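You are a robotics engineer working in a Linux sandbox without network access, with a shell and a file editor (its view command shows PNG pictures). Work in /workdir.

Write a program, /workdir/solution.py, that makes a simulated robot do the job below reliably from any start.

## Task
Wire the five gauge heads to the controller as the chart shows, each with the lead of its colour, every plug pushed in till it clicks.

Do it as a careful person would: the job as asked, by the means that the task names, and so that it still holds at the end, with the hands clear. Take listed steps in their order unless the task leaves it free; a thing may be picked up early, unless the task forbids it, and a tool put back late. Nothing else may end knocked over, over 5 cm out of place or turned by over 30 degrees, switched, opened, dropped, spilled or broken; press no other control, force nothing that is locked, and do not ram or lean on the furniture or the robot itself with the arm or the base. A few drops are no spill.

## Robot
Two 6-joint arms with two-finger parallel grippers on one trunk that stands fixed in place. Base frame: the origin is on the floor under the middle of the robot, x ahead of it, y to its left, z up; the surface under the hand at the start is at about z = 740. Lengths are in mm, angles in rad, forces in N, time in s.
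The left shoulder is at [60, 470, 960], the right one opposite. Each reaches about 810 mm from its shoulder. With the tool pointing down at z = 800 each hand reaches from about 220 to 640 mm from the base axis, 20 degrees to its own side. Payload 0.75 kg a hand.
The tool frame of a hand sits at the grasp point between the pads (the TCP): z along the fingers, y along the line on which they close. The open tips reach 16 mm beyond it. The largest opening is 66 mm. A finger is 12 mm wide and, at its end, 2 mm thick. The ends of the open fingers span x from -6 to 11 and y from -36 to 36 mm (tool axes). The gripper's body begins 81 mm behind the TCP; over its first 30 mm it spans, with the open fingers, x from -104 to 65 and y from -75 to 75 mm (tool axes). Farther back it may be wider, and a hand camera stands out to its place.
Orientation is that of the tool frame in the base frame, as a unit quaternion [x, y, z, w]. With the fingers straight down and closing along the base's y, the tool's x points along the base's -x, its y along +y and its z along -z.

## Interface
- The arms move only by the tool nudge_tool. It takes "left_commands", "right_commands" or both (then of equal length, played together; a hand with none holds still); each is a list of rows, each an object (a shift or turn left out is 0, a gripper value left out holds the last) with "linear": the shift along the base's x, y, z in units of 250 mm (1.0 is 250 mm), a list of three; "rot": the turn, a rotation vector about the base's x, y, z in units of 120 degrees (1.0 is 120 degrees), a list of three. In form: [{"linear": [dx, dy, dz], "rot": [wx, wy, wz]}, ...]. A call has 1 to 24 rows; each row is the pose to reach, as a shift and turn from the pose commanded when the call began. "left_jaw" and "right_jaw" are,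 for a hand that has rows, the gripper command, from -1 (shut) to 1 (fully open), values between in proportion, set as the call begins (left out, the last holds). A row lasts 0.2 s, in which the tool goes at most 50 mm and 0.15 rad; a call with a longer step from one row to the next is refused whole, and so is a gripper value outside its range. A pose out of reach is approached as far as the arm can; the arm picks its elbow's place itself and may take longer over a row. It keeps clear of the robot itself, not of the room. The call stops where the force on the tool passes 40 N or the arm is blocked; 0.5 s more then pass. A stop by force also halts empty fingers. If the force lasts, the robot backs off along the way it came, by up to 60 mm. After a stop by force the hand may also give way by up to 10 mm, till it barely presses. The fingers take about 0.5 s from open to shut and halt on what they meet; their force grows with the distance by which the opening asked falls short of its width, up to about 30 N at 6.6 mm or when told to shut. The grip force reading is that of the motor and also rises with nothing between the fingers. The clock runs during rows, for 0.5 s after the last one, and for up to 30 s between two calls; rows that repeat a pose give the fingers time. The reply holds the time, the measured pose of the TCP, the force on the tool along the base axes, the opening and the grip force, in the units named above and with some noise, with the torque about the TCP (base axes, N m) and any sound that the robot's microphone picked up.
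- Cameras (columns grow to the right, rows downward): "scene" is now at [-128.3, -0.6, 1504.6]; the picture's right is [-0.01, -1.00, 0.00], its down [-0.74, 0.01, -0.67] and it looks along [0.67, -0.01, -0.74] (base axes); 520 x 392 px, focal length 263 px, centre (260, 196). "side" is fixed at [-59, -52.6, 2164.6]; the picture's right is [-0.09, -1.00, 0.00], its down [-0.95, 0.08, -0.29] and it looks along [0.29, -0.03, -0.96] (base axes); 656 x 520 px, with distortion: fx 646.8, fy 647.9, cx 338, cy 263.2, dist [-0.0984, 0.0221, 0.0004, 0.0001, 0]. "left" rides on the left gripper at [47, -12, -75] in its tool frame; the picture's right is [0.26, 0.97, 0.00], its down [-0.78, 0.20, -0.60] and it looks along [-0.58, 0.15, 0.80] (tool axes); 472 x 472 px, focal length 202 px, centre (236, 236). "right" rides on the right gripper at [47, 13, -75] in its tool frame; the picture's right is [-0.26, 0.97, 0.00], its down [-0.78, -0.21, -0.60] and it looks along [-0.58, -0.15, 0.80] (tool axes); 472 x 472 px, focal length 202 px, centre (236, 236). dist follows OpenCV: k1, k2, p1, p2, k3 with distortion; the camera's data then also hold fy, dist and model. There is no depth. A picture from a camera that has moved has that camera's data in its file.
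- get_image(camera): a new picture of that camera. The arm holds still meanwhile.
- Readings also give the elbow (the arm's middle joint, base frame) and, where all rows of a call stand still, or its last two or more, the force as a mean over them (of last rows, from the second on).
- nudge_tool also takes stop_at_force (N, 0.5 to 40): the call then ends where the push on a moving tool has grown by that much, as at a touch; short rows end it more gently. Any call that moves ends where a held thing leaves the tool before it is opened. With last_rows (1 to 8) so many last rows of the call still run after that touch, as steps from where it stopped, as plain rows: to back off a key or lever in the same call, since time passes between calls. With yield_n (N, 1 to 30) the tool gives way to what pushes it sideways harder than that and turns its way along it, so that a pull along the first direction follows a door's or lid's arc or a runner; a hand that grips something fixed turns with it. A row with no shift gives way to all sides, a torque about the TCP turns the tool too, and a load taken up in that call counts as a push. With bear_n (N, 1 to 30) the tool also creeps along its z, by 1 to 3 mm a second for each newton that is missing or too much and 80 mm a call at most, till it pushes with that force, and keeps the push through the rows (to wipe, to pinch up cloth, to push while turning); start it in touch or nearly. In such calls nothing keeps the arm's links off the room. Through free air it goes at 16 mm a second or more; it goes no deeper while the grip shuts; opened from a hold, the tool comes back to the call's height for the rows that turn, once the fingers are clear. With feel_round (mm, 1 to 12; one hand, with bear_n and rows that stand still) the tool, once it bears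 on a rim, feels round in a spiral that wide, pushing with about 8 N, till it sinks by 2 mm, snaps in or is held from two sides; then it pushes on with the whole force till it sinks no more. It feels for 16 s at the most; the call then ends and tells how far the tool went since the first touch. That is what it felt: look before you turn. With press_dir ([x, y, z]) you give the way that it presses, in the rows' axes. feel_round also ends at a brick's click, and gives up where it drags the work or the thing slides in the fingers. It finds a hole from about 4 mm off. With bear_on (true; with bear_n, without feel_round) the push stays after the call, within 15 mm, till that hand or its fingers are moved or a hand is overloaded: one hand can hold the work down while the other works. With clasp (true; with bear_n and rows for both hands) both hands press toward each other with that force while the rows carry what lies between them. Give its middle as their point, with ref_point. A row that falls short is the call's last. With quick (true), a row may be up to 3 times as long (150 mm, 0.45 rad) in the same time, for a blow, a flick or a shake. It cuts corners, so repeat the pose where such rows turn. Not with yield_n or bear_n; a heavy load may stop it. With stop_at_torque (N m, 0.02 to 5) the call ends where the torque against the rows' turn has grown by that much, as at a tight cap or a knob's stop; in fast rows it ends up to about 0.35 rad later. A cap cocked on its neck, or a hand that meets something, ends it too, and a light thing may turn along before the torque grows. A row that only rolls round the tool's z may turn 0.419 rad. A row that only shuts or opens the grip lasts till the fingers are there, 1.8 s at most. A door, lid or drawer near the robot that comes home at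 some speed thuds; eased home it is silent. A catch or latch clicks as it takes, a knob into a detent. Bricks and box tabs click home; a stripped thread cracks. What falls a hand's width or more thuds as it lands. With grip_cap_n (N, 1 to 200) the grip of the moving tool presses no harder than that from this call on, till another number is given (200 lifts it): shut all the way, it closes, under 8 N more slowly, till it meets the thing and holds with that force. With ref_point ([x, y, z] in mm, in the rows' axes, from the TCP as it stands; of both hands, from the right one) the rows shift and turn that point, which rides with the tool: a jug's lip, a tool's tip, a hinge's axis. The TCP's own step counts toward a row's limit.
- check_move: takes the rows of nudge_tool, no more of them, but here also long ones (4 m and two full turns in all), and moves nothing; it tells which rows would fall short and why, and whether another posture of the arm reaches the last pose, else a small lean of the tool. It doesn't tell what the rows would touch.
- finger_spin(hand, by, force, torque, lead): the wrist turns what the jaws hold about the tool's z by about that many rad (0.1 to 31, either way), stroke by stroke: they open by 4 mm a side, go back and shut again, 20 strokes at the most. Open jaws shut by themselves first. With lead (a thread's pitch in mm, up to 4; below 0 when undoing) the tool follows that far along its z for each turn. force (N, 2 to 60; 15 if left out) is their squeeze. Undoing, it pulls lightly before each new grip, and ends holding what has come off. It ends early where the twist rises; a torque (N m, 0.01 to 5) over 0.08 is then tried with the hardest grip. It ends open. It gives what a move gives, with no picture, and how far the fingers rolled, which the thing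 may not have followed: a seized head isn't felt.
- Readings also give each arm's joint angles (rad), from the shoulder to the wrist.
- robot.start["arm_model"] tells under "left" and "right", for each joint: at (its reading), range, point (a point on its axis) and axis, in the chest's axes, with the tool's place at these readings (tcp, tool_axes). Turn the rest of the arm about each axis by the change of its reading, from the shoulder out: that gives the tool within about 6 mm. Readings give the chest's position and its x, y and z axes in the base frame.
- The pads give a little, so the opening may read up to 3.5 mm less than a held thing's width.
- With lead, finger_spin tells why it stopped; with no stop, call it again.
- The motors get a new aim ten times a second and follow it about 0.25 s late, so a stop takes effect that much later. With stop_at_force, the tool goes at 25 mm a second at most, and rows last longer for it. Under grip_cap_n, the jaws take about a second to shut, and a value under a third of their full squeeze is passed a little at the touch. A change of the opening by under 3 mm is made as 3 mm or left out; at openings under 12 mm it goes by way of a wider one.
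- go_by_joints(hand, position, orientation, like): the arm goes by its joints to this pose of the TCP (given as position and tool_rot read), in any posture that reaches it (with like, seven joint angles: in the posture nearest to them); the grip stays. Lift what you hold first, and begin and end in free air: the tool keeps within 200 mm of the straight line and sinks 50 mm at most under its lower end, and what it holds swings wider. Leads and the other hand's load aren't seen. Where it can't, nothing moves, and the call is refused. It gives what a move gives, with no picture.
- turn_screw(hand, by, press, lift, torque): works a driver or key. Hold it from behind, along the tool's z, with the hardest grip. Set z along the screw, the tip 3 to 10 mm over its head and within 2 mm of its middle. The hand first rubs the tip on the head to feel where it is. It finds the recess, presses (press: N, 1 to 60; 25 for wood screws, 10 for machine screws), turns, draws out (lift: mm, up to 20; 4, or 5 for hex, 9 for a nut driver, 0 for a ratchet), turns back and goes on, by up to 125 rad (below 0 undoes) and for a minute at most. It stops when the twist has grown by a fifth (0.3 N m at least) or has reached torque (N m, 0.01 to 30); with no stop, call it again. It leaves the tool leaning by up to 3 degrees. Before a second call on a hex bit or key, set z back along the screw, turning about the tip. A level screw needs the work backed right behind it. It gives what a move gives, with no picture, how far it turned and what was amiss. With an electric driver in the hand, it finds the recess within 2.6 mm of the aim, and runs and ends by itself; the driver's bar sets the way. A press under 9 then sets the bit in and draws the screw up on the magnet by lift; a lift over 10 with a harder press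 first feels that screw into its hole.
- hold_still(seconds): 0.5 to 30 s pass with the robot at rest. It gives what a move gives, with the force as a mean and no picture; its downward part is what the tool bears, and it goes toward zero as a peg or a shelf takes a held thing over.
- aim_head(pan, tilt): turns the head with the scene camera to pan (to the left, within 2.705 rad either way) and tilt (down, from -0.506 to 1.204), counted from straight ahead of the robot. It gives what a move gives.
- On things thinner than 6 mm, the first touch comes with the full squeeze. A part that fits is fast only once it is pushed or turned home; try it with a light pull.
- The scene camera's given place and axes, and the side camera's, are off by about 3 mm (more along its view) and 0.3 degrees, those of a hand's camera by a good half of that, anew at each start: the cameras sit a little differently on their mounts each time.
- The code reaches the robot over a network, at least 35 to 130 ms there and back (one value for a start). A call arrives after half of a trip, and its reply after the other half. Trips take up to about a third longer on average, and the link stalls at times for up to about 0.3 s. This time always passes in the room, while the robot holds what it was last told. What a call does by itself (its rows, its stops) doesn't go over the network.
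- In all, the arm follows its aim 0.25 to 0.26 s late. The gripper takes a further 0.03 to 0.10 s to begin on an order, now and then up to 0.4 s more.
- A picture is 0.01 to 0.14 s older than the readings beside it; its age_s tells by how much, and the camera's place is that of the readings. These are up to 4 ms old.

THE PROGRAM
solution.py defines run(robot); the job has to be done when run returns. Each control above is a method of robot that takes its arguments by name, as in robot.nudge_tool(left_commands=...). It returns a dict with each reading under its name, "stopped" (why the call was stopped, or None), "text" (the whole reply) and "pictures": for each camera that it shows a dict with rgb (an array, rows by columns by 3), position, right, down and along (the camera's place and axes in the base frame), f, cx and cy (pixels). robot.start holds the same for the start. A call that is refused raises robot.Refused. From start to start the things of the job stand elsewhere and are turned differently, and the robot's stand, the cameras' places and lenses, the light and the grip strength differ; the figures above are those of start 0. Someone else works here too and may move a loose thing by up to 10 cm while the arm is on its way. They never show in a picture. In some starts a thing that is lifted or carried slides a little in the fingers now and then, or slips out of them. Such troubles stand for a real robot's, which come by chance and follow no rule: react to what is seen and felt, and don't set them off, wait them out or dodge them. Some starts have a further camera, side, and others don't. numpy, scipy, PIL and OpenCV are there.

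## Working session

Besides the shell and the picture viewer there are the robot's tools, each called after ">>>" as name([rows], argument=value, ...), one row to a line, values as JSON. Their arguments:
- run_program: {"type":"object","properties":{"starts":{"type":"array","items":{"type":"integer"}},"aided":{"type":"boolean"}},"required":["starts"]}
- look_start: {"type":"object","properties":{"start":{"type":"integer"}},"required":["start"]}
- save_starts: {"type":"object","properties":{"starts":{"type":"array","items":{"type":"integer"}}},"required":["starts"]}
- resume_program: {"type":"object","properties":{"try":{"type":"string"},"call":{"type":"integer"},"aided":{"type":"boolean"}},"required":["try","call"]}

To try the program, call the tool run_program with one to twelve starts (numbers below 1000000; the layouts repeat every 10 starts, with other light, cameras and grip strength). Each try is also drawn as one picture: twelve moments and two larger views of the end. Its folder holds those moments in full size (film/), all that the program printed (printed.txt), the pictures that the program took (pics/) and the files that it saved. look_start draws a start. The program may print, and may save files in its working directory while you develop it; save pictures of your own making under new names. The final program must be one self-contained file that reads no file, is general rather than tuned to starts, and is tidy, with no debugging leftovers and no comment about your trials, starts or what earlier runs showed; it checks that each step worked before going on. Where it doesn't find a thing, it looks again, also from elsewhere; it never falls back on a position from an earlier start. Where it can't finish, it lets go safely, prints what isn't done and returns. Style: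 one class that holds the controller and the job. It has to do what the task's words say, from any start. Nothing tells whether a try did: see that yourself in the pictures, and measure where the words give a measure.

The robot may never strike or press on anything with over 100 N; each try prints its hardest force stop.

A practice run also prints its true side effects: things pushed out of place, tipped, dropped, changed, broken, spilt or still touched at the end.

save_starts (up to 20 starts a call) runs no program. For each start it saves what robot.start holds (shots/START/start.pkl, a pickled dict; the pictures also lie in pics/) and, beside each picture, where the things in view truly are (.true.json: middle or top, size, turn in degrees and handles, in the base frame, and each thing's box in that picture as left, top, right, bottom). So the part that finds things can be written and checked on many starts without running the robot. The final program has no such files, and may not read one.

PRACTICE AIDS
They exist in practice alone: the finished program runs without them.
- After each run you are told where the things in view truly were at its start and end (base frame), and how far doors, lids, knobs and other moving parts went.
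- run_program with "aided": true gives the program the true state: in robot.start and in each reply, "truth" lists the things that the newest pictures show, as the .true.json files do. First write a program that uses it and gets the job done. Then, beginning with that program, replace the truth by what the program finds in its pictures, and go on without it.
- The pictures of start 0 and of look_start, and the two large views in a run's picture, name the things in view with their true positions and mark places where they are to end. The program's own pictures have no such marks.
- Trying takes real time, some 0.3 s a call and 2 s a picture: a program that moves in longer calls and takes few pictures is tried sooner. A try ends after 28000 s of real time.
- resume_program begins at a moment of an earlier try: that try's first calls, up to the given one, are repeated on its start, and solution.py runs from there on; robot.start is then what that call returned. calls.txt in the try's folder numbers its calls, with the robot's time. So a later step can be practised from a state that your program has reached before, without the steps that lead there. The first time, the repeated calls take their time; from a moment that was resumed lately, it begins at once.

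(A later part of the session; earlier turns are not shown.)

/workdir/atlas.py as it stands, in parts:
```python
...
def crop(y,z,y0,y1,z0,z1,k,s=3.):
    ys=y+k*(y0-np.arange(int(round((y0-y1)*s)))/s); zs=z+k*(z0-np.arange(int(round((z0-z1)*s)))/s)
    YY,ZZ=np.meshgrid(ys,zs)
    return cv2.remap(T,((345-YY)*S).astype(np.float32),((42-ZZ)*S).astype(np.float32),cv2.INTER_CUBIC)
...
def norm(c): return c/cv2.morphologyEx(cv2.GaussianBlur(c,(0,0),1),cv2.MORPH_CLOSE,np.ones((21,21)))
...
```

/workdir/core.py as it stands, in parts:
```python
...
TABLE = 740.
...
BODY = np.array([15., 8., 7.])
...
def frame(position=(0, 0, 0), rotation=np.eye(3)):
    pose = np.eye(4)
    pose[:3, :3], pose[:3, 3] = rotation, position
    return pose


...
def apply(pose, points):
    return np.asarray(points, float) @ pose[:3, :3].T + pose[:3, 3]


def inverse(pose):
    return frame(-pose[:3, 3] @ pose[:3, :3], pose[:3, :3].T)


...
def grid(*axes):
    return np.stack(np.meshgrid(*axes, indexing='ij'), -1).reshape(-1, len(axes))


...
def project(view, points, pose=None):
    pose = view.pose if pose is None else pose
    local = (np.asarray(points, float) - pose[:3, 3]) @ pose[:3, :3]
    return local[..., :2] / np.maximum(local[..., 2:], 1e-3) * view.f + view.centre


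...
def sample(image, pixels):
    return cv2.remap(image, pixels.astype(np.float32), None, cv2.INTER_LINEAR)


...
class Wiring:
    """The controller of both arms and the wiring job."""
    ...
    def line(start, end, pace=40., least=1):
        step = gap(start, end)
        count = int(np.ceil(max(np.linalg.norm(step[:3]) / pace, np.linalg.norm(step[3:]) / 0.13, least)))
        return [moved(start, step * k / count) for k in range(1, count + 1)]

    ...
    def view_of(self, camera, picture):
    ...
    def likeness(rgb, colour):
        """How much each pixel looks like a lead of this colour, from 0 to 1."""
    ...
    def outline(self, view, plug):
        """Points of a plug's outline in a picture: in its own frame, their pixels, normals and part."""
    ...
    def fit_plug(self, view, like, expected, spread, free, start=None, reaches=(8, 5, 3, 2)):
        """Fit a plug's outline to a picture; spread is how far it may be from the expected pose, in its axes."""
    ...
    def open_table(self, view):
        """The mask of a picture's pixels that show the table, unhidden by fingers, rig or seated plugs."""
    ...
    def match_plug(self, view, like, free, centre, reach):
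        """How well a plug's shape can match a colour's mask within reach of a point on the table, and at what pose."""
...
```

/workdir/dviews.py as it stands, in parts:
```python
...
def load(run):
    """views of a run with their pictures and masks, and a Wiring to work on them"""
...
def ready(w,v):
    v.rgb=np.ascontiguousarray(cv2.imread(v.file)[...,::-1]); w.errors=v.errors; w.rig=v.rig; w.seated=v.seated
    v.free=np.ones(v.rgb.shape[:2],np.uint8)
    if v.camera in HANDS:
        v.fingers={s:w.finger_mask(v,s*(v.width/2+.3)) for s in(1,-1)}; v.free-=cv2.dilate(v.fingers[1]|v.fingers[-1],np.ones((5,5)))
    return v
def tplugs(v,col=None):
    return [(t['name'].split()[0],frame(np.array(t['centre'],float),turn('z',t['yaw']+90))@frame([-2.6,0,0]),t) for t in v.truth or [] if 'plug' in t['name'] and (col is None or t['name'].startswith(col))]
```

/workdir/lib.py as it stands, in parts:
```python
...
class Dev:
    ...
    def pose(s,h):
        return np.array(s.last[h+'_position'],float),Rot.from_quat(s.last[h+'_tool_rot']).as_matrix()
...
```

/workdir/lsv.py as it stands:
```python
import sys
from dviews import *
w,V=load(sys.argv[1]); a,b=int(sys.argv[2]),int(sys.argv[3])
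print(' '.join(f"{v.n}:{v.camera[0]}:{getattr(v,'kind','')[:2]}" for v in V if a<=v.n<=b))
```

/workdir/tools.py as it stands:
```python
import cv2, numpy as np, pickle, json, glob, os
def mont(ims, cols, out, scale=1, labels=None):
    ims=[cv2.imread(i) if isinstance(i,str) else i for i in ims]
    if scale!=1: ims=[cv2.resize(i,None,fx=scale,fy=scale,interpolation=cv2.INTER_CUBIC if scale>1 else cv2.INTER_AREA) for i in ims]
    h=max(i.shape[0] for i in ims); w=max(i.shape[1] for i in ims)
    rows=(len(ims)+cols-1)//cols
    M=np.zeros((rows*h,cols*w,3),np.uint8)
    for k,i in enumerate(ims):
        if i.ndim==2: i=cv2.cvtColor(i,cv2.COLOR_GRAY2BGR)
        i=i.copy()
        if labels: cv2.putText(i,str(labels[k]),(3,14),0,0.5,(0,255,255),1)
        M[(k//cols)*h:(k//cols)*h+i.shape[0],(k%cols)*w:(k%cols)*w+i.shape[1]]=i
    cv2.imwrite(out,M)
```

View /workdir/tmp/a.png

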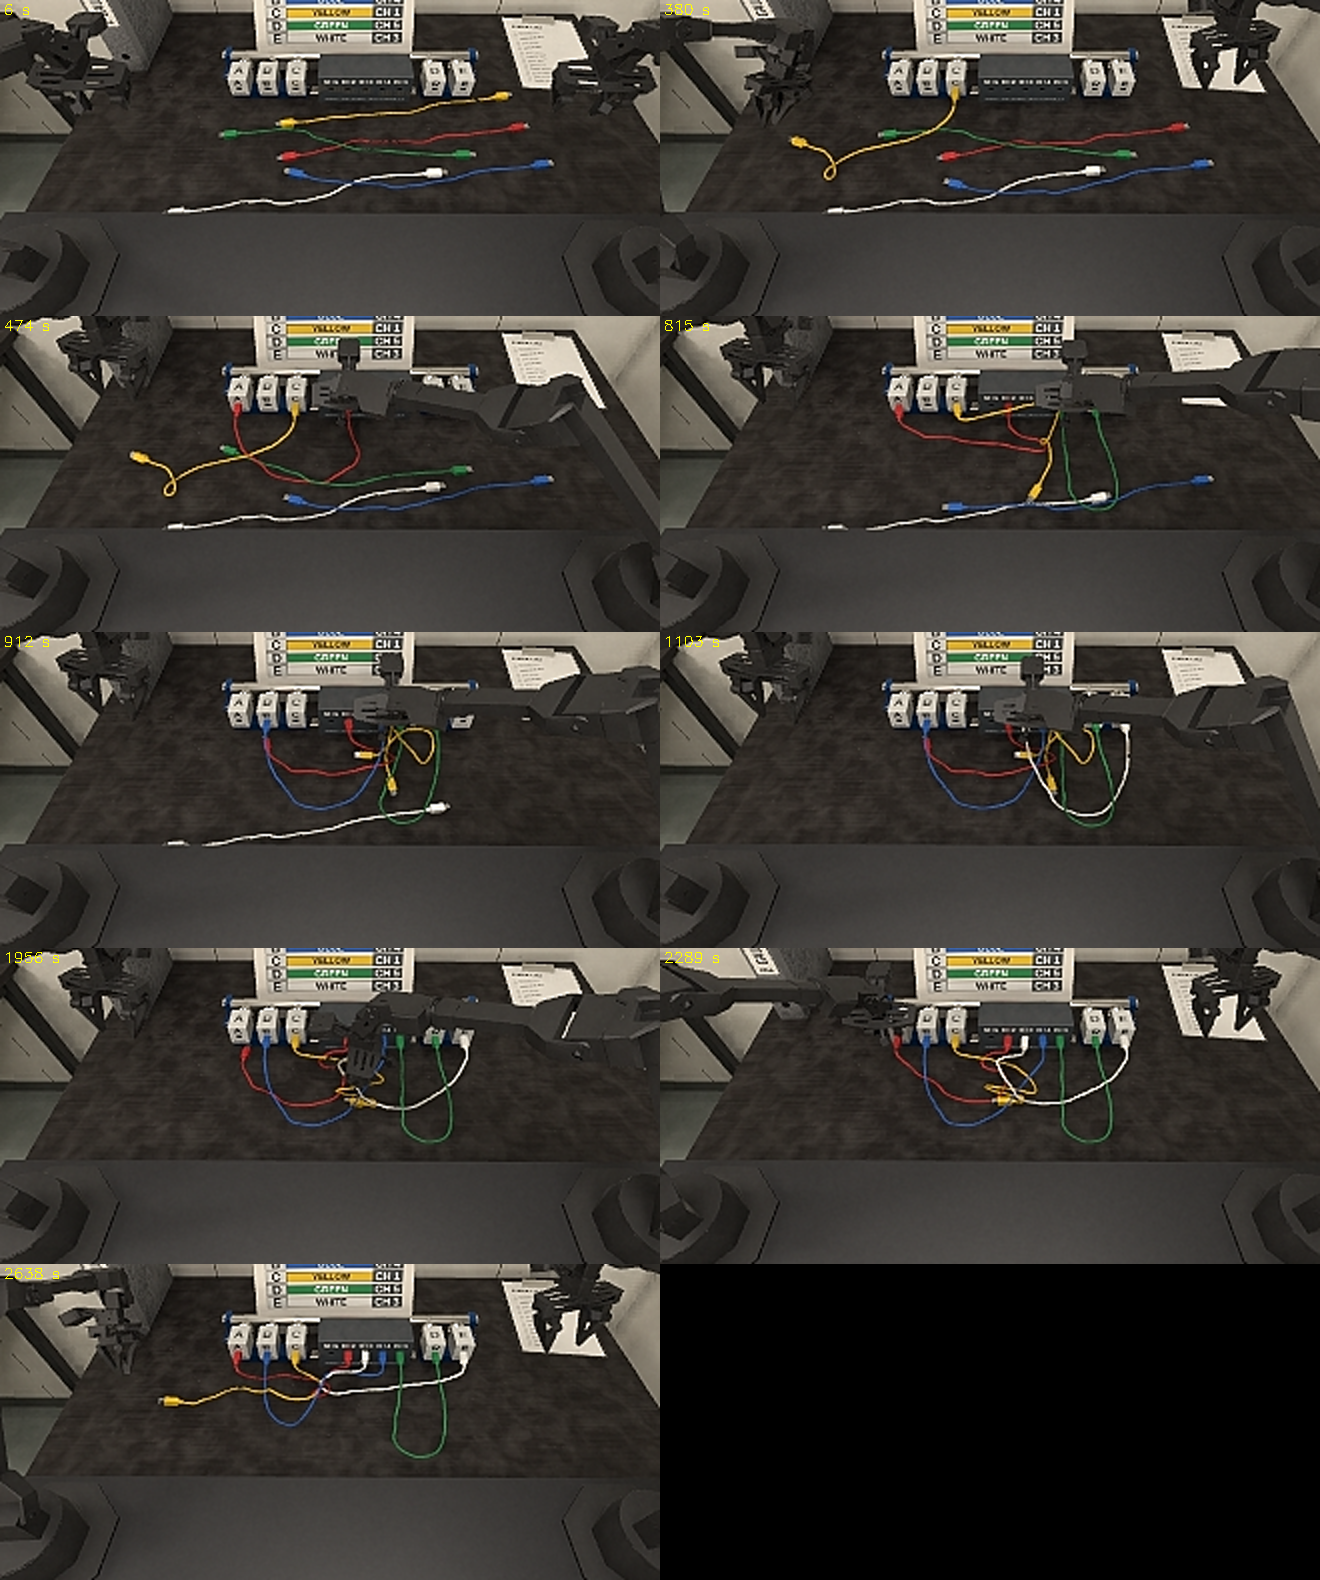

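```bash
cd /workdir
cat > t30.py <<'E'
from tools import *
from core import *
ims=[]
for k in range(10):
    S=pickle.load(open(f'shots/{k}/start.pkl','rb')); class_=type('R',(),{}); r=class_(); r.start=S; w=Wiring(r)
    p=S['pictures']['scene']; v=w.view_of('scene',p)
    X=np.arange(900,100,-3.); Y=np.arange(950,-950,-3.)
    pts=grid(X,Y,[740.]).reshape(len(X),len(Y),3); im=sample(v.rgb,project(v,pts))[...,::-1].copy()
    im=(255*(im/255.)**.6).astype(np.uint8)
    for y in range(-900,901,100): cv2.line(im,(int((950-y)/3),len(X)-(14 if y%300==0 else 6)),(int((950-y)/3),len(X)),(0,255,255))
    for x in range(200,900,100): cv2.line(im,(0,int((900-x)/3)),(8,int((900-x)/3)),(0,255,255))
    ims.append(im)
    T=json.load(open(glob.glob(f'shots/{k}/pics/*scene*.true.json')[0]))
    T=T if isinstance(T,list) else T['things']
    print(k,[(t['name'],t['centre'],t.get('size'),t.get('yaw')) for t in T if 'gauge' not in t['name']])
mont(ims,3,'tmp/a.png',1,list(range(10)))
E
python t30.py
```

```text
0 [('wiring chart', [749.0, -55.0, 873.0], [420.0, 193.0, 265.0], -86.0)]
1 []
2 []
3 []
4 []
5 []
6 []
7 []
8 []
9 []
```

View /workdir/tmp/a.png

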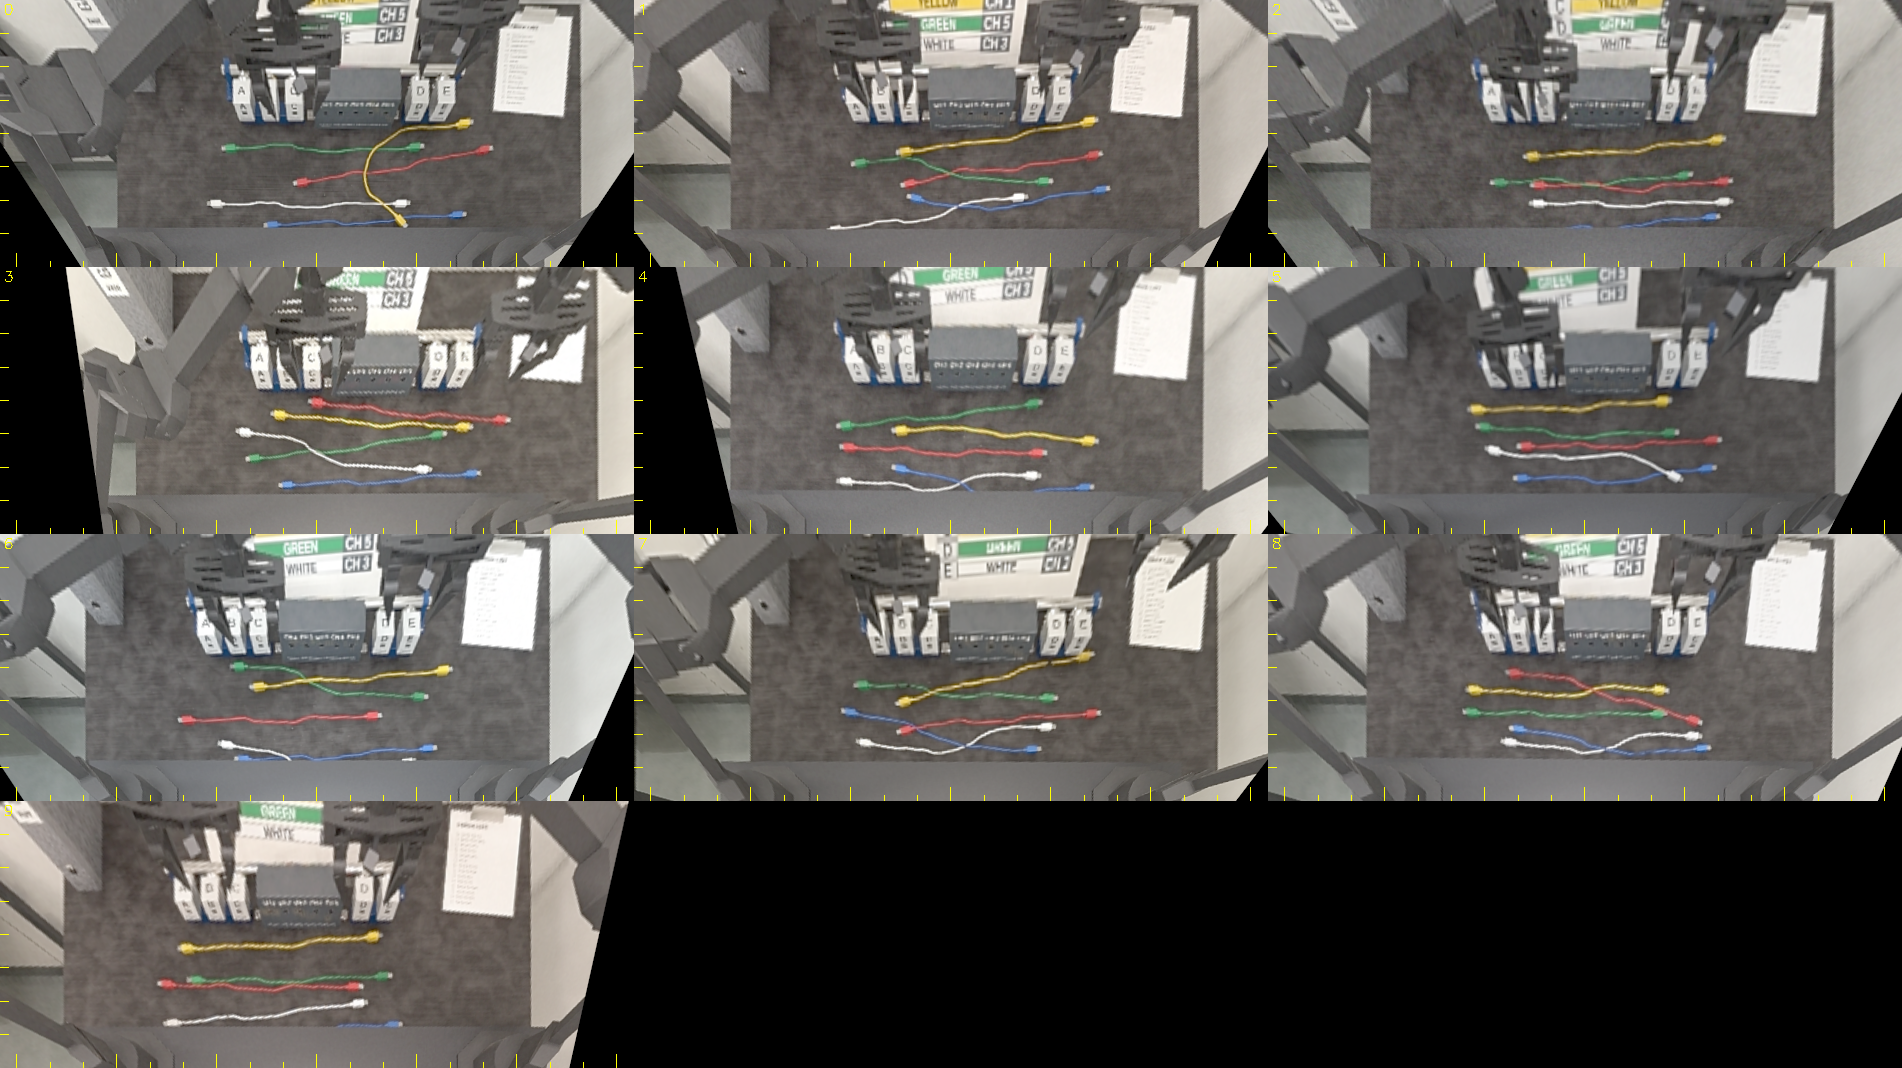

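```bash
cd /workdir; cat > t31.py <<'E'
import sys
from dviews import *
# all close views: error of examine against truth; montage of the worst
runs=sorted(glob.glob('runs/013_start*'))+sorted(glob.glob('runs/01[4-9]_start*'))+sorted(glob.glob('runs/02*_start*')); rows=[]
col=sys.argv[1]
ims=[];lab=[]
for r in runs:
    w,V=load(r[5:])
    for v in V:
        if getattr(v,'kind','')=='close' and v.colour==col:
            ready(w,v); f=v.fit
            u=project(v,v.expected[:3,3]); crop=lambda im:cv2.resize(cv2.getRectSubPix(im,(90,110),tuple(map(float,u))),None,fx=2.2,fy=2.2,interpolation=cv2.INTER_CUBIC)
            a=crop(v.rgb[...,::-1].copy()); b=cv2.cvtColor(crop((255*w.likeness(v.rgb,col)).astype(np.uint8)),cv2.COLOR_GRAY2BGR)
            if f is not None:
                for q in w.outline(v,f.pose)[1]: cv2.circle(b,tuple(((q-u+[45,55])*2.2).astype(int)),1,(255,0,255),-1)
            if f is None or f.quality<float(sys.argv[2]):
                ims.append(np.hstack([a,b])); lab.append(f"{r[-3:]} {v.n} q{0 if f is None else f.quality:.2f}")
print(len(ims)); mont(ims[:25],5,'tmp/a.png',1,lab)
E
python t31.py white 0.75
```

```text
39
```

View /workdir/tmp/a.png

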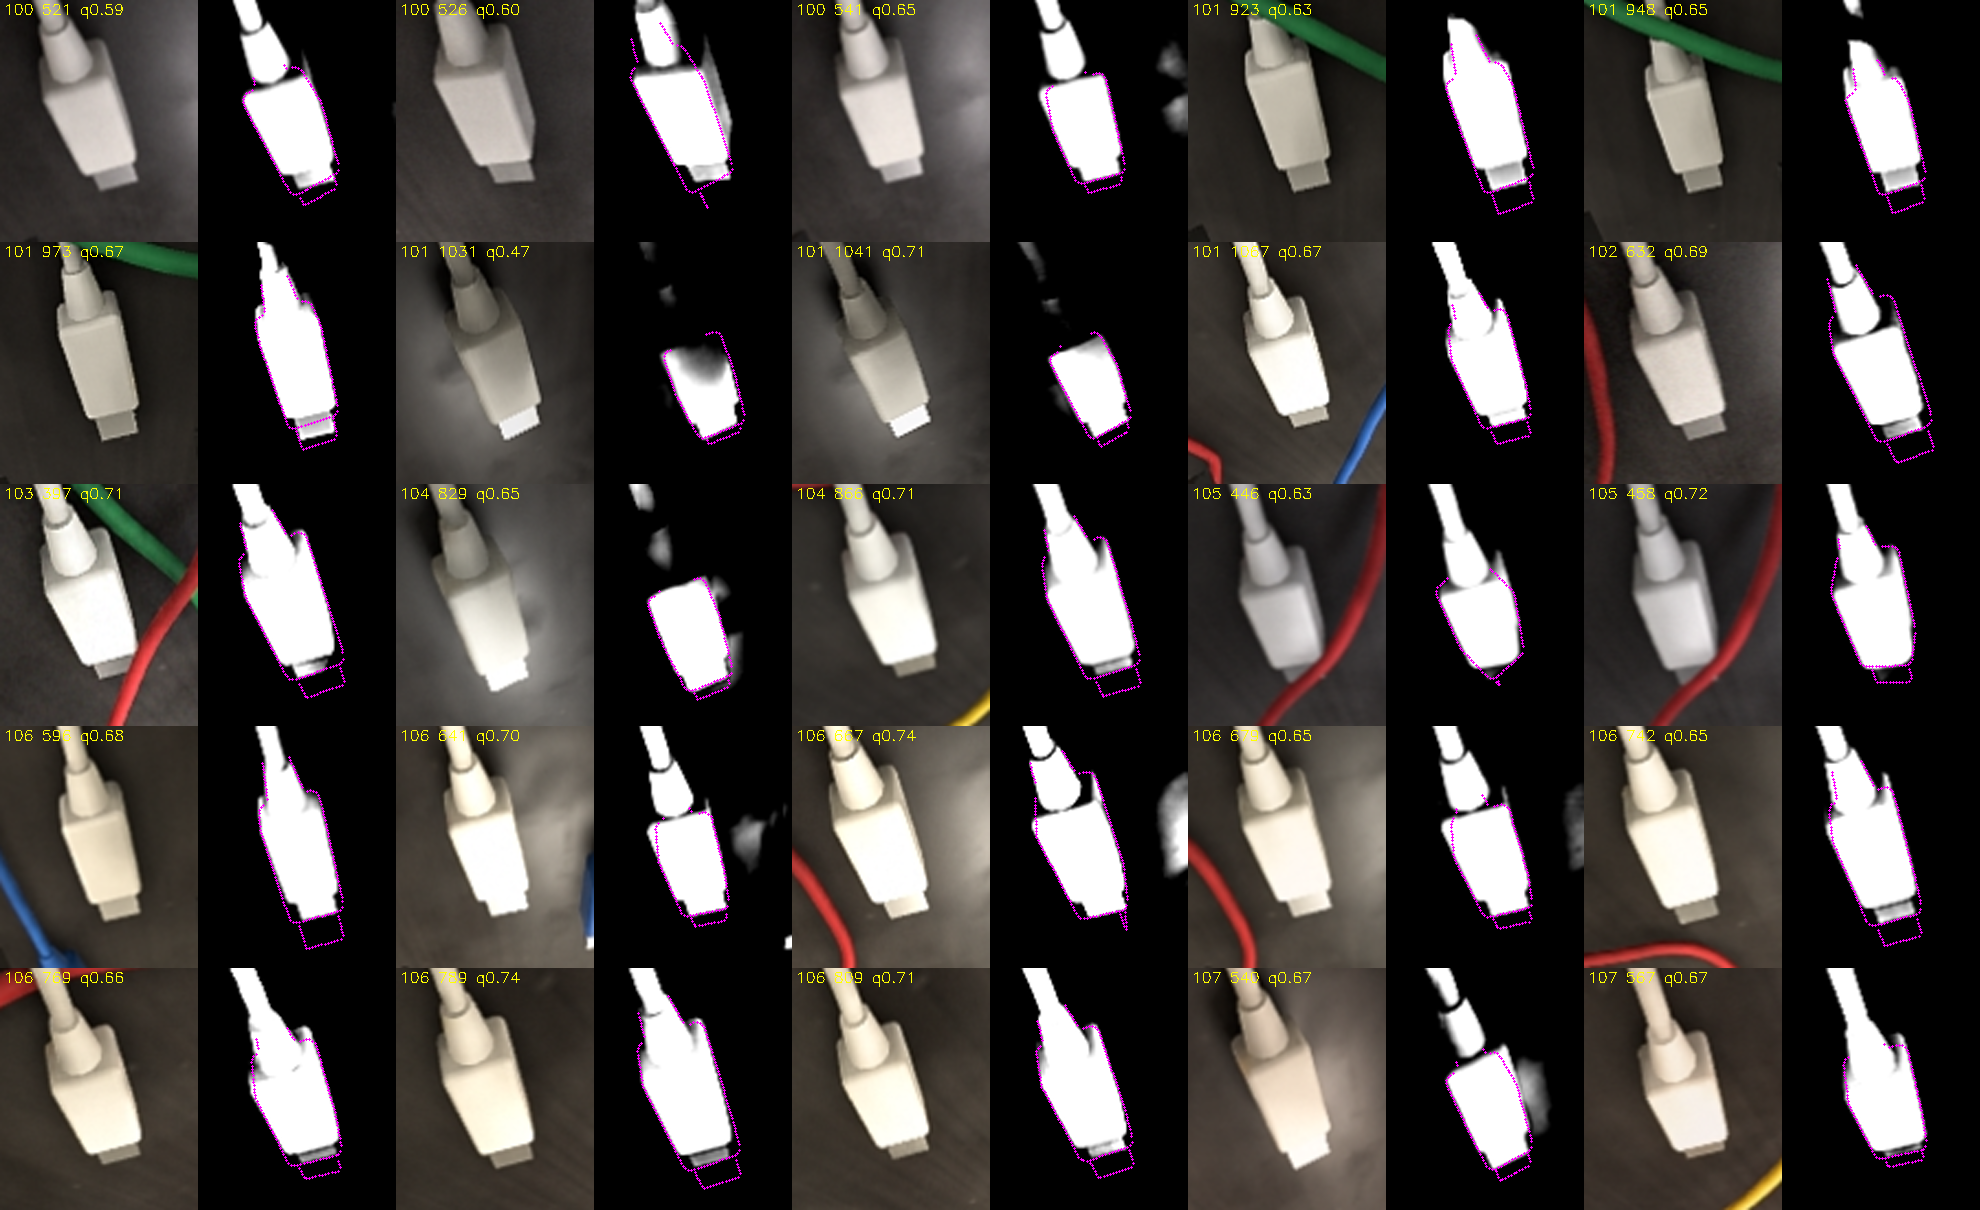

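```bash
cd /workdir; cat > t32.py <<'E'
import sys,time
from dviews import *
runs=sorted(glob.glob('runs/013_start*')); col='white'
def resting(roll): return TABLE + 2.1 + np.abs([np.sin(roll), np.cos(roll)]) @ (BODY[1:] - 2.1)
ims=[];lab=[];Q=[]
for r in runs:
    w,V=load(r[5:])
    for v in V:
        if getattr(v,'kind','')=='close' and v.colour==col:
            ready(w,v); like,free=w.likeness(v.rgb,col),w.open_table(v)
            shade=cv2.GaussianBlur(v.rgb.astype(np.float32),(0,0),.6).min(2)/60
            score,flat=w.match_plug(v,like,free,v.expected[:3,3],25); res={}
            for nm,img,reaches in (('like',like,(5,3,2)),('shade',shade,(5,3,2)),('shade3',shade,(3,2))):
                fits=[]
                for along in (0,-4,-8,-12):
                    f=w.fit_plug(v,img,flat@frame([along,0,0]),[10,10,6,.2,.1,.15],free,reaches=reaches)
                    if f is not None: f.along=along; fits.append(f)
                res[nm]=max(fits,key=lambda f:f.quality) if fits else None
            tr=min(tplugs(v,col),key=lambda t:np.linalg.norm(t[1][:3,3]-flat[:3,3]))
            s=f"{r[-3:]} {v.n:5d} score {score:.2f} old q{0 if v.fit is None else v.fit.quality:.2f} flat {apply(inverse(flat),tr[1][:3,3])[0]:5.1f}"
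            for nm,f in res.items(): s+=f" | {nm} None" if f is None else f" | q{f.quality:.2f} a{f.along:3d} e{apply(inverse(f.pose),tr[1][:3,3])[0]:5.1f} z{f.pose[2,3]-tr[1][2,3]:5.1f}"
            Q.append([0 if f is None else f.quality for f in res.values()]); print(s)
print(np.mean(Q,0),(np.array(Q)<.8).sum(0))
E
python t32.py
```

```text
100   465 score 0.79 old q1.00 flat  -5.7 | q1.00 a  0 e -1.0 z  0.8 | q1.00 a -4 e -1.0 z  0.8 | q1.00 a -4 e -1.0 z  0.8
100   521 score 0.80 old q0.59 flat -10.5 | q1.00 a -8 e  0.4 z -0.1 | q1.00 a-12 e  0.4 z -0.1 | q1.00 a -8 e  0.4 z -0.1
100   526 score 0.74 old q0.60 flat  -9.8 | q0.99 a -8 e  0.7 z  0.4 | q0.98 a -8 e  0.8 z  0.4 | q0.98 a -8 e  0.7 z  0.4
100   532 score 0.80 old q0.93 flat  -6.1 | q0.93 a  0 e -2.0 z  0.5 | q0.93 a  0 e -2.0 z  0.5 | q0.93 a -4 e -2.0 z  0.5
100   541 score 0.79 old q0.65 flat -11.7 | q0.99 a-12 e -0.1 z -0.4 | q0.99 a-12 e -0.1 z -0.4 | q1.00 a -8 e -0.1 z -0.5
101   923 score 0.79 old q0.63 flat  -8.4 | q0.92 a -8 e -0.7 z -0.2 | q0.93 a -4 e -0.8 z -0.3 | q0.93 a -8 e -0.8 z -0.3
101   948 score 0.79 old q0.65 flat  -8.2 | q0.94 a -8 e -0.5 z -0.5 | q0.94 a -4 e -0.5 z -0.5 | q0.94 a -8 e -0.5 z -0.5
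101   973 score 0.82 old q0.67 flat  -4.7 | q1.00 a -4 e  0.2 z -0.2 | q1.00 a -4 e  0.2 z -0.2 | q1.00 a -4 e  0.2 z -0.2
101  1031 score 0.62 old q0.47 flat -22.9 | q0.68 a -8 e-16.7 z -3.5 | q0.71 a -8 e-16.5 z -3.3 | q0.63 a-12 e-10.9 z -1.6
101  1041 score 0.71 old q0.71 flat -18.7 | q0.71 a  0 e-14.7 z -2.1 | q0.69 a -4 e-15.5 z -2.8 | q0.72 a -4 e-14.8 z -2.3
101  1067 score 0.85 old q0.67 flat  -4.5 | q1.00 a -4 e  0.4 z  0.6 | q1.00 a -4 e  0.4 z  0.6 | q1.00 a -4 e  0.5 z  0.6
102   590 score 0.81 old q1.00 flat  -3.1 | q1.00 a  0 e  1.2 z  1.6 | q1.00 a  0 e  1.2 z  1.6 | q1.00 a -4 e  1.2 z  1.6
102   632 score 0.80 old q0.69 flat -11.2 | q1.00 a -4 e -4.0 z  0.5 | q1.00 a -4 e -4.0 z  0.5 | q1.00 a -4 e -4.0 z  0.5
103   337 score 0.83 old q1.00 flat  -6.7 | q1.00 a  0 e -2.9 z  0.6 | q1.00 a  0 e -2.9 z  0.6 | q1.00 a -4 e -2.9 z  0.6
103   397 score 0.86 old q0.71 flat  -5.5 | q1.00 a -4 e  0.7 z  0.5 | q1.00 a -4 e  0.7 z  0.5 | q1.00 a -4 e  0.7 z  0.5
104   735 score 0.87 old q1.00 flat  -2.0 | q1.00 a  0 e  1.9 z  1.3 | q1.00 a  0 e  1.9 z  1.3 | q1.00 a  0 e  2.0 z  1.4
104   754 score 0.79 old q0.79 flat  -3.8 | q1.00 a -4 e  2.0 z  1.1 | q1.00 a  0 e  2.0 z  1.2 | q1.00 a -4 e  2.0 z  1.2
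104   785 score 0.86 old q1.00 flat  -2.1 | q1.00 a  0 e  1.0 z  1.3 | q1.00 a  0 e  1.0 z  1.3 | q1.00 a  0 e  1.0 z  1.3
104   829 score 0.72 old q0.65 flat -20.5 | q0.76 a -4 e-17.8 z -2.4 | q0.74 a  0 e-17.8 z -2.4 | q0.74 a -4 e-17.8 z -2.4
104   854 score 0.81 old q0.80 flat -13.7 | q1.00 a -4 e -4.2 z  1.3 | q0.99 a -4 e -4.2 z  1.3 | q0.99 a -8 e -4.2 z  1.3
104   860 score 0.81 old q0.96 flat  -8.0 | q0.96 a  0 e -3.0 z  4.1 | q0.96 a  0 e -3.1 z  4.1 | q0.96 a -4 e -3.0 z  4.1
104   866 score 0.82 old q0.71 flat -13.9 | q0.99 a -8 e -4.2 z  1.4 | q1.00 a -4 e -4.2 z  1.4 | q1.00 a -8 e -4.2 z  1.4
105   402 score 0.87 old q0.98 flat  -2.1 | q0.99 a -4 e  4.6 z  3.9 | q0.99 a  0 e  4.5 z  3.9 | q0.99 a -4 e  4.5 z  3.9
105   446 score 0.81 old q0.63 flat -11.7 | q0.92 a -8 e -0.2 z  2.2 | q0.91 a -4 e -0.4 z  2.0 | q0.91 a -8 e -0.3 z  2.1
105   452 score 0.80 old q0.88 flat  -5.8 | q0.93 a -4 e -0.1 z  1.6 | q0.93 a -4 e  0.2 z  1.7 | q0.93 a -4 e -0.1 z  1.5
105   458 score 0.83 old q0.72 flat  -9.2 | q0.92 a-12 e  0.4 z  2.6 | q0.92 a -4 e  0.3 z  2.5 | q0.92 a -4 e -0.1 z  2.0
105   798 score 0.81 old q0.98 flat -11.9 | q0.98 a  0 e -5.9 z  2.3 | q0.98 a  0 e -5.9 z  2.3 | q0.98 a -4 e -5.9 z  2.4
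105   815 score 0.79 old q0.82 flat -13.6 | q0.99 a -4 e -6.4 z  2.6 | q0.98 a -4 e -6.4 z  2.6 | q0.98 a -4 e -6.5 z  2.5
106   574 score 0.72 old q1.00 flat  -5.0 | q1.00 a  0 e  0.8 z  2.1 | q1.00 a  0 e  0.8 z  2.1 | q1.00 a -4 e  0.8 z  2.1
106   596 score 0.82 old q0.68 flat  -5.8 | q1.00 a -4 e  0.5 z  1.0 | q1.00 a -4 e  0.4 z  1.0 | q1.00 a -4 e  0.4 z  1.0
106   641 score 0.82 old q0.70 flat -12.6 | q0.90 a-12 e -1.1 z -0.3 | q0.89 a-12 e -1.1 z -0.3 | q0.89 a-12 e -1.1 z -0.3
106   667 score 0.79 old q0.74 flat  -7.3 | q0.97 a -4 e -0.1 z -0.2 | q0.97 a -4 e -0.1 z -0.2 | q0.97 a -4 e -0.1 z -0.2
106   673 score 0.74 old q0.88 flat  -2.8 | q0.88 a -8 e  0.5 z  3.9 | q0.88 a  0 e  0.5 z  3.9 | q0.88 a  0 e  0.5 z  3.9
106   679 score 0.78 old q0.65 flat  -9.7 | q0.94 a -8 e -0.4 z -0.8 | q0.94 a -8 e -0.4 z -0.7 | q0.94 a -8 e -0.4 z -0.7
106   742 score 0.80 old q0.65 flat  -7.1 | q1.00 a -4 e  0.2 z  0.5 | q1.00 a -4 e  0.2 z  0.5 | q1.00 a -4 e  0.2 z  0.5
106   769 score 0.88 old q0.66 flat  -7.1 | q1.00 a -4 e  1.6 z  1.6 | q1.00 a -4 e  1.6 z  1.6 | q1.00 a -4 e  1.6 z  1.6
106   789 score 0.79 old q0.74 flat  -5.5 | q1.00 a -4 e  1.4 z  1.2 | q1.00 a -4 e  1.4 z  1.2 | q1.00 a -4 e  1.4 z  1.2
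106   809 score 0.86 old q0.71 flat  -5.6 | q1.00 a -4 e  1.7 z  1.4 | q1.00 a -4 e  1.7 z  1.4 | q1.00 a -4 e  1.7 z  1.4
107   495 score 0.85 old q0.77 flat  -1.2 | q1.00 a -4 e  3.4 z -0.1 | q1.00 a -4 e  3.4 z -0.1 | q1.00 a -4 e  3.4 z -0.1
107   540 score 0.72 old q0.67 flat -15.5 | q0.67 a  0 e-17.7 z -3.3 | q0.85 a -8 e -3.9 z -0.4 | q0.85 a-12 e -3.9 z -0.4
107   567 score 0.84 old q0.67 flat -12.1 | q1.00 a -4 e -2.9 z  0.0 | q1.00 a -4 e -2.9 z -0.0 | q1.00 a -8 e -2.9 z -0.0
107   590 score 0.85 old q0.87 flat  -9.8 | q1.00 a-12 e -2.2 z  0.1 | q1.00 a -4 e -2.3 z  0.0 | q1.00 a -4 e -2.3 z  0.0
108   557 score 0.86 old q1.00 flat  -2.0 | q1.00 a -4 e  3.6 z  1.5 | q1.00 a  0 e  3.7 z  1.6 | q1.00 a -4 e  4.2 z  2.4
108   601 score 0.79 old q0.64 flat  -9.7 | q1.00 a -4 e -3.3 z  1.0 | q1.00 a -4 e -3.3 z  1.0 | q1.00 a -4 e -3.3 z  1.0
109   588 score 0.86 old q0.68 flat  -3.1 | q1.00 a -4 e  1.6 z -0.9 | q1.00 a -4 e  1.6 z -0.9 | q1.00 a -4 e  1.6 z -0.9
109   629 score 0.67 old q0.63 flat -17.8 | q0.63 a-12 e-20.1 z-11.8 | q0.59 a  0 e-12.4 z  5.6 | q0.57 a  0 e-12.4 z  5.7
109   634 score 0.78 old q0.97 flat  -7.7 | q0.97 a  0 e -4.5 z  0.9 | q0.97 a  0 e -4.5 z  0.9 | q0.97 a  0 e -4.5 z  0.9
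109   639 score 0.65 old q0.62 flat -19.2 | q0.58 a-12 e-17.9 z-10.4 | q0.60 a  0 e-11.6 z  6.9 | q0.60 a -4 e-18.9 z -3.1
109   647 score 0.69 old q0.66 flat -18.4 | q0.49 a  0 e-22.6 z -3.7 | q0.62 a  0 e-11.8 z  6.9 | q0.61 a  0 e-11.7 z  7.1
109   652 score 0.79 old q0.90 flat  -9.6 | q0.90 a -4 e -4.8 z  0.3 | q0.90 a -4 e -4.7 z  0.3 | q0.90 a -4 e -4.8 z  0.3
109   657 score 0.69 old q0.58 flat -18.4 | q0.41 a  0 e-19.8 z -1.5 | q0.64 a  0 e-11.6 z  6.0 | q0.62 a  0 e-11.9 z  5.9
109   665 score 0.69 old q0.60 flat -18.3 | q0.59 a-12 e-19.5 z-10.7 | q0.55 a -4 e -3.4 z  7.3 | q0.60 a -4 e-14.7 z -1.1
109   670 score 0.76 old q0.96 flat  -9.0 | q0.97 a -8 e -4.6 z  0.4 | q0.96 a  0 e -4.6 z  0.4 | q0.96 a -4 e -4.6 z  0.4
109   675 score 0.68 old q0.60 flat -20.2 | q0.56 a  0 e-17.6 z  1.9 | q0.62 a  0 e-11.3 z  7.1 | q0.58 a  0 e-12.9 z  6.2
109   683 score 0.67 old q0.58 flat -18.8 | q0.63 a-12 e-18.0 z-10.0 | q0.45 a  0 e-22.7 z -3.8 | q0.66 a  0 e-18.7 z -0.5
109   688 score 0.77 old q0.95 flat  -7.9 | q0.95 a  0 e -4.9 z  0.4 | q0.95 a  0 e -4.9 z  0.4 | q0.95 a  0 e -4.9 z  0.4
109   693 score 0.68 old q0.66 flat -19.6 | q0.60 a-12 e-19.5 z-11.2 | q0.59 a  0 e-11.7 z  7.4 | q0.58 a  0 e-11.1 z  7.4
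109   701 score 0.67 old q0.64 flat -18.2 | q0.52 a  0 e-18.1 z  0.2 | q0.56 a  0 e-11.1 z  4.1 | q0.59 a  0 e-12.8 z  5.4
109   706 score 0.77 old q0.96 flat  -8.6 | q0.97 a -4 e -4.7 z -0.0 | q0.97 a  0 e -4.7 z -0.0 | q0.97 a -4 e -4.7 z -0.0
109   711 score 0.64 old q0.54 flat -20.4 | q0.61 a-12 e-17.5 z-10.1 | q0.60 a  0 e-12.7 z  6.9 | q0.61 a  0 e-12.3 z  6.7
109   725 score 0.78 old q0.96 flat  -6.9 | q0.96 a  0 e -4.2 z  1.4 | q0.96 a -4 e -4.2 z  1.4 | q0.96 a  0 e -4.2 z  1.4
109   743 score 0.59 old q0.48 flat -19.7 | q0.93 a -8 e -2.7 z  1.3 | q1.00 a -8 e -3.0 z  1.0 | q0.84 a -8 e -3.9 z  1.0
109   751 score 0.61 old q0.54 flat -19.9 | q1.00 a -8 e -2.4 z  1.7 | q1.00 a -4 e -2.3 z  1.8 | q1.00 a -8 e -2.4 z  1.8
109   768 score 0.79 old q1.00 flat  -6.4 | q1.00 a  0 e -2.5 z  1.8 | q1.00 a  0 e -2.5 z  1.8 | q1.00 a  0 e -2.5 z  1.8
109   971 score 0.83 old q1.00 flat  -4.0 | q1.00 a  0 e -0.2 z  1.6 | q1.00 a  0 e -0.1 z  1.9 | q1.00 a  0 e -0.2 z  1.6
109   997 score 0.84 old q1.00 flat  -2.9 | q1.00 a  0 e -0.7 z  1.1 | q1.00 a  0 e -0.7 z  1.2 | q1.00 a  0 e -0.7 z  1.2
109  1022 score 0.87 old q1.00 flat  -3.3 | q1.00 a  0 e -1.2 z  0.6 | q1.00 a  0 e -1.1 z  0.7 | q1.00 a  0 e -1.2 z  0.7
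109  1040 score 0.84 old q0.87 flat -12.3 | q1.00 a -4 e -0.9 z  1.5 | q1.00 a -4 e -0.8 z  1.6 | q1.00 a -8 e -0.8 z  1.6
[0.90047933 0.90669972 0.90671555] [14 13 13]
```

```bash
cd /workdir; sed -i 's/for along in (0,-4,-8,-12)/for along in (0,-5,-10,-15,-20)/' t32.py; python t32.py | awk '$7!="" && ($6!~/q(1|0.9)/)' | grep -e "^109" -e "^101  10" -e "^104   829" -e "^107   540" -e "^\["; python viewrun.py 013_start109 4 55 629 634 639 743 | tail -3
```

```text
101  1031 score 0.62 old q0.47 flat -22.9 | q0.74 a-20 e -5.3 z -3.1 | q0.67 a-10 e-16.7 z -3.4 | q0.47 a-10 e-19.7 z -5.8
101  1041 score 0.71 old q0.71 flat -18.7 | q0.89 a-15 e -2.8 z -1.4 | q0.90 a-20 e -2.8 z -1.5 | q0.68 a -5 e-15.4 z -2.9
101  1067 score 0.85 old q0.67 flat  -4.5 | q1.00 a -5 e  0.4 z  0.6 | q1.00 a -5 e  0.4 z  0.6 | q1.00 a -5 e  0.5 z  0.6
104   829 score 0.72 old q0.65 flat -20.5 | q0.76 a -5 e-17.8 z -2.4 | q0.77 a-20 e -4.8 z -0.8 | q0.77 a-15 e -5.0 z -1.0
107   540 score 0.72 old q0.67 flat -15.5 | q0.85 a-20 e -3.9 z -0.4 | q0.85 a-10 e -3.9 z -0.4 | q0.85 a-15 e -4.0 z -0.6
109   588 score 0.86 old q0.68 flat  -3.1 | q1.00 a -5 e  1.6 z -0.9 | q1.00 a -5 e  1.6 z -0.9 | q1.00 a -5 e  1.6 z -0.9
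109   629 score 0.67 old q0.63 flat -17.8 | q0.61 a-15 e-18.2 z-11.3 | q0.59 a  0 e-12.4 z  5.6 | q0.57 a  0 e-12.4 z  5.7
109   639 score 0.65 old q0.62 flat -19.2 | q0.56 a-10 e-17.5 z-10.1 | q0.60 a  0 e-11.6 z  6.9 | q0.57 a  0 e-11.0 z  6.2
109   647 score 0.69 old q0.66 flat -18.4 | q0.52 a-15 e-13.4 z -6.9 | q0.62 a  0 e-11.8 z  6.9 | q0.61 a  0 e-11.7 z  7.1
109   657 score 0.69 old q0.58 flat -18.4 | q0.53 a-20 e-13.9 z -9.8 | q0.64 a  0 e-11.6 z  6.0 | q0.62 a  0 e-11.9 z  5.9
109   665 score 0.69 old q0.60 flat -18.3 | q0.59 a-15 e-20.1 z-11.5 | q0.51 a  0 e -9.6 z  4.6 | q0.55 a  0 e-11.0 z  6.2
109   675 score 0.68 old q0.60 flat -20.2 | q0.97 a-20 e -2.9 z  1.4 | q0.80 a-20 e -3.3 z  1.1 | q0.58 a  0 e-12.9 z  6.2
109   683 score 0.67 old q0.58 flat -18.8 | q0.71 a-20 e -4.0 z -0.3 | q0.45 a  0 e-22.7 z -3.8 | q0.66 a  0 e-18.7 z -0.5
109   693 score 0.68 old q0.66 flat -19.6 | q0.61 a-20 e-15.0 z-10.3 | q0.59 a  0 e-11.7 z  7.4 | q0.58 a  0 e-11.1 z  7.4
109   701 score 0.67 old q0.64 flat -18.2 | q0.52 a  0 e-18.1 z  0.2 | q0.58 a -5 e -8.7 z  4.4 | q0.59 a  0 e-12.8 z  5.4
109   711 score 0.64 old q0.54 flat -20.4 | q0.95 a-20 e -3.3 z  1.5 | q0.60 a  0 e-12.7 z  6.9 | q0.61 a  0 e-12.3 z  6.7
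109   743 score 0.59 old q0.48 flat -19.7 | q0.93 a-10 e -2.8 z  1.2 | q1.00 a -5 e -3.0 z  1.0 | q1.00 a-10 e -3.0 z  1.0
109   751 score 0.61 old q0.54 flat -19.9 | q1.00 a-10 e -2.4 z  1.8 | q1.00 a -5 e -2.3 z  1.8 | q1.00 a-10 e -2.3 z  1.8
109  1040 score 0.84 old q0.87 flat -12.3 | q1.00 a -5 e -0.9 z  1.6 | q1.00 a -5 e -0.8 z  1.6 | q1.00 a-10 e -0.8 z  1.6
```

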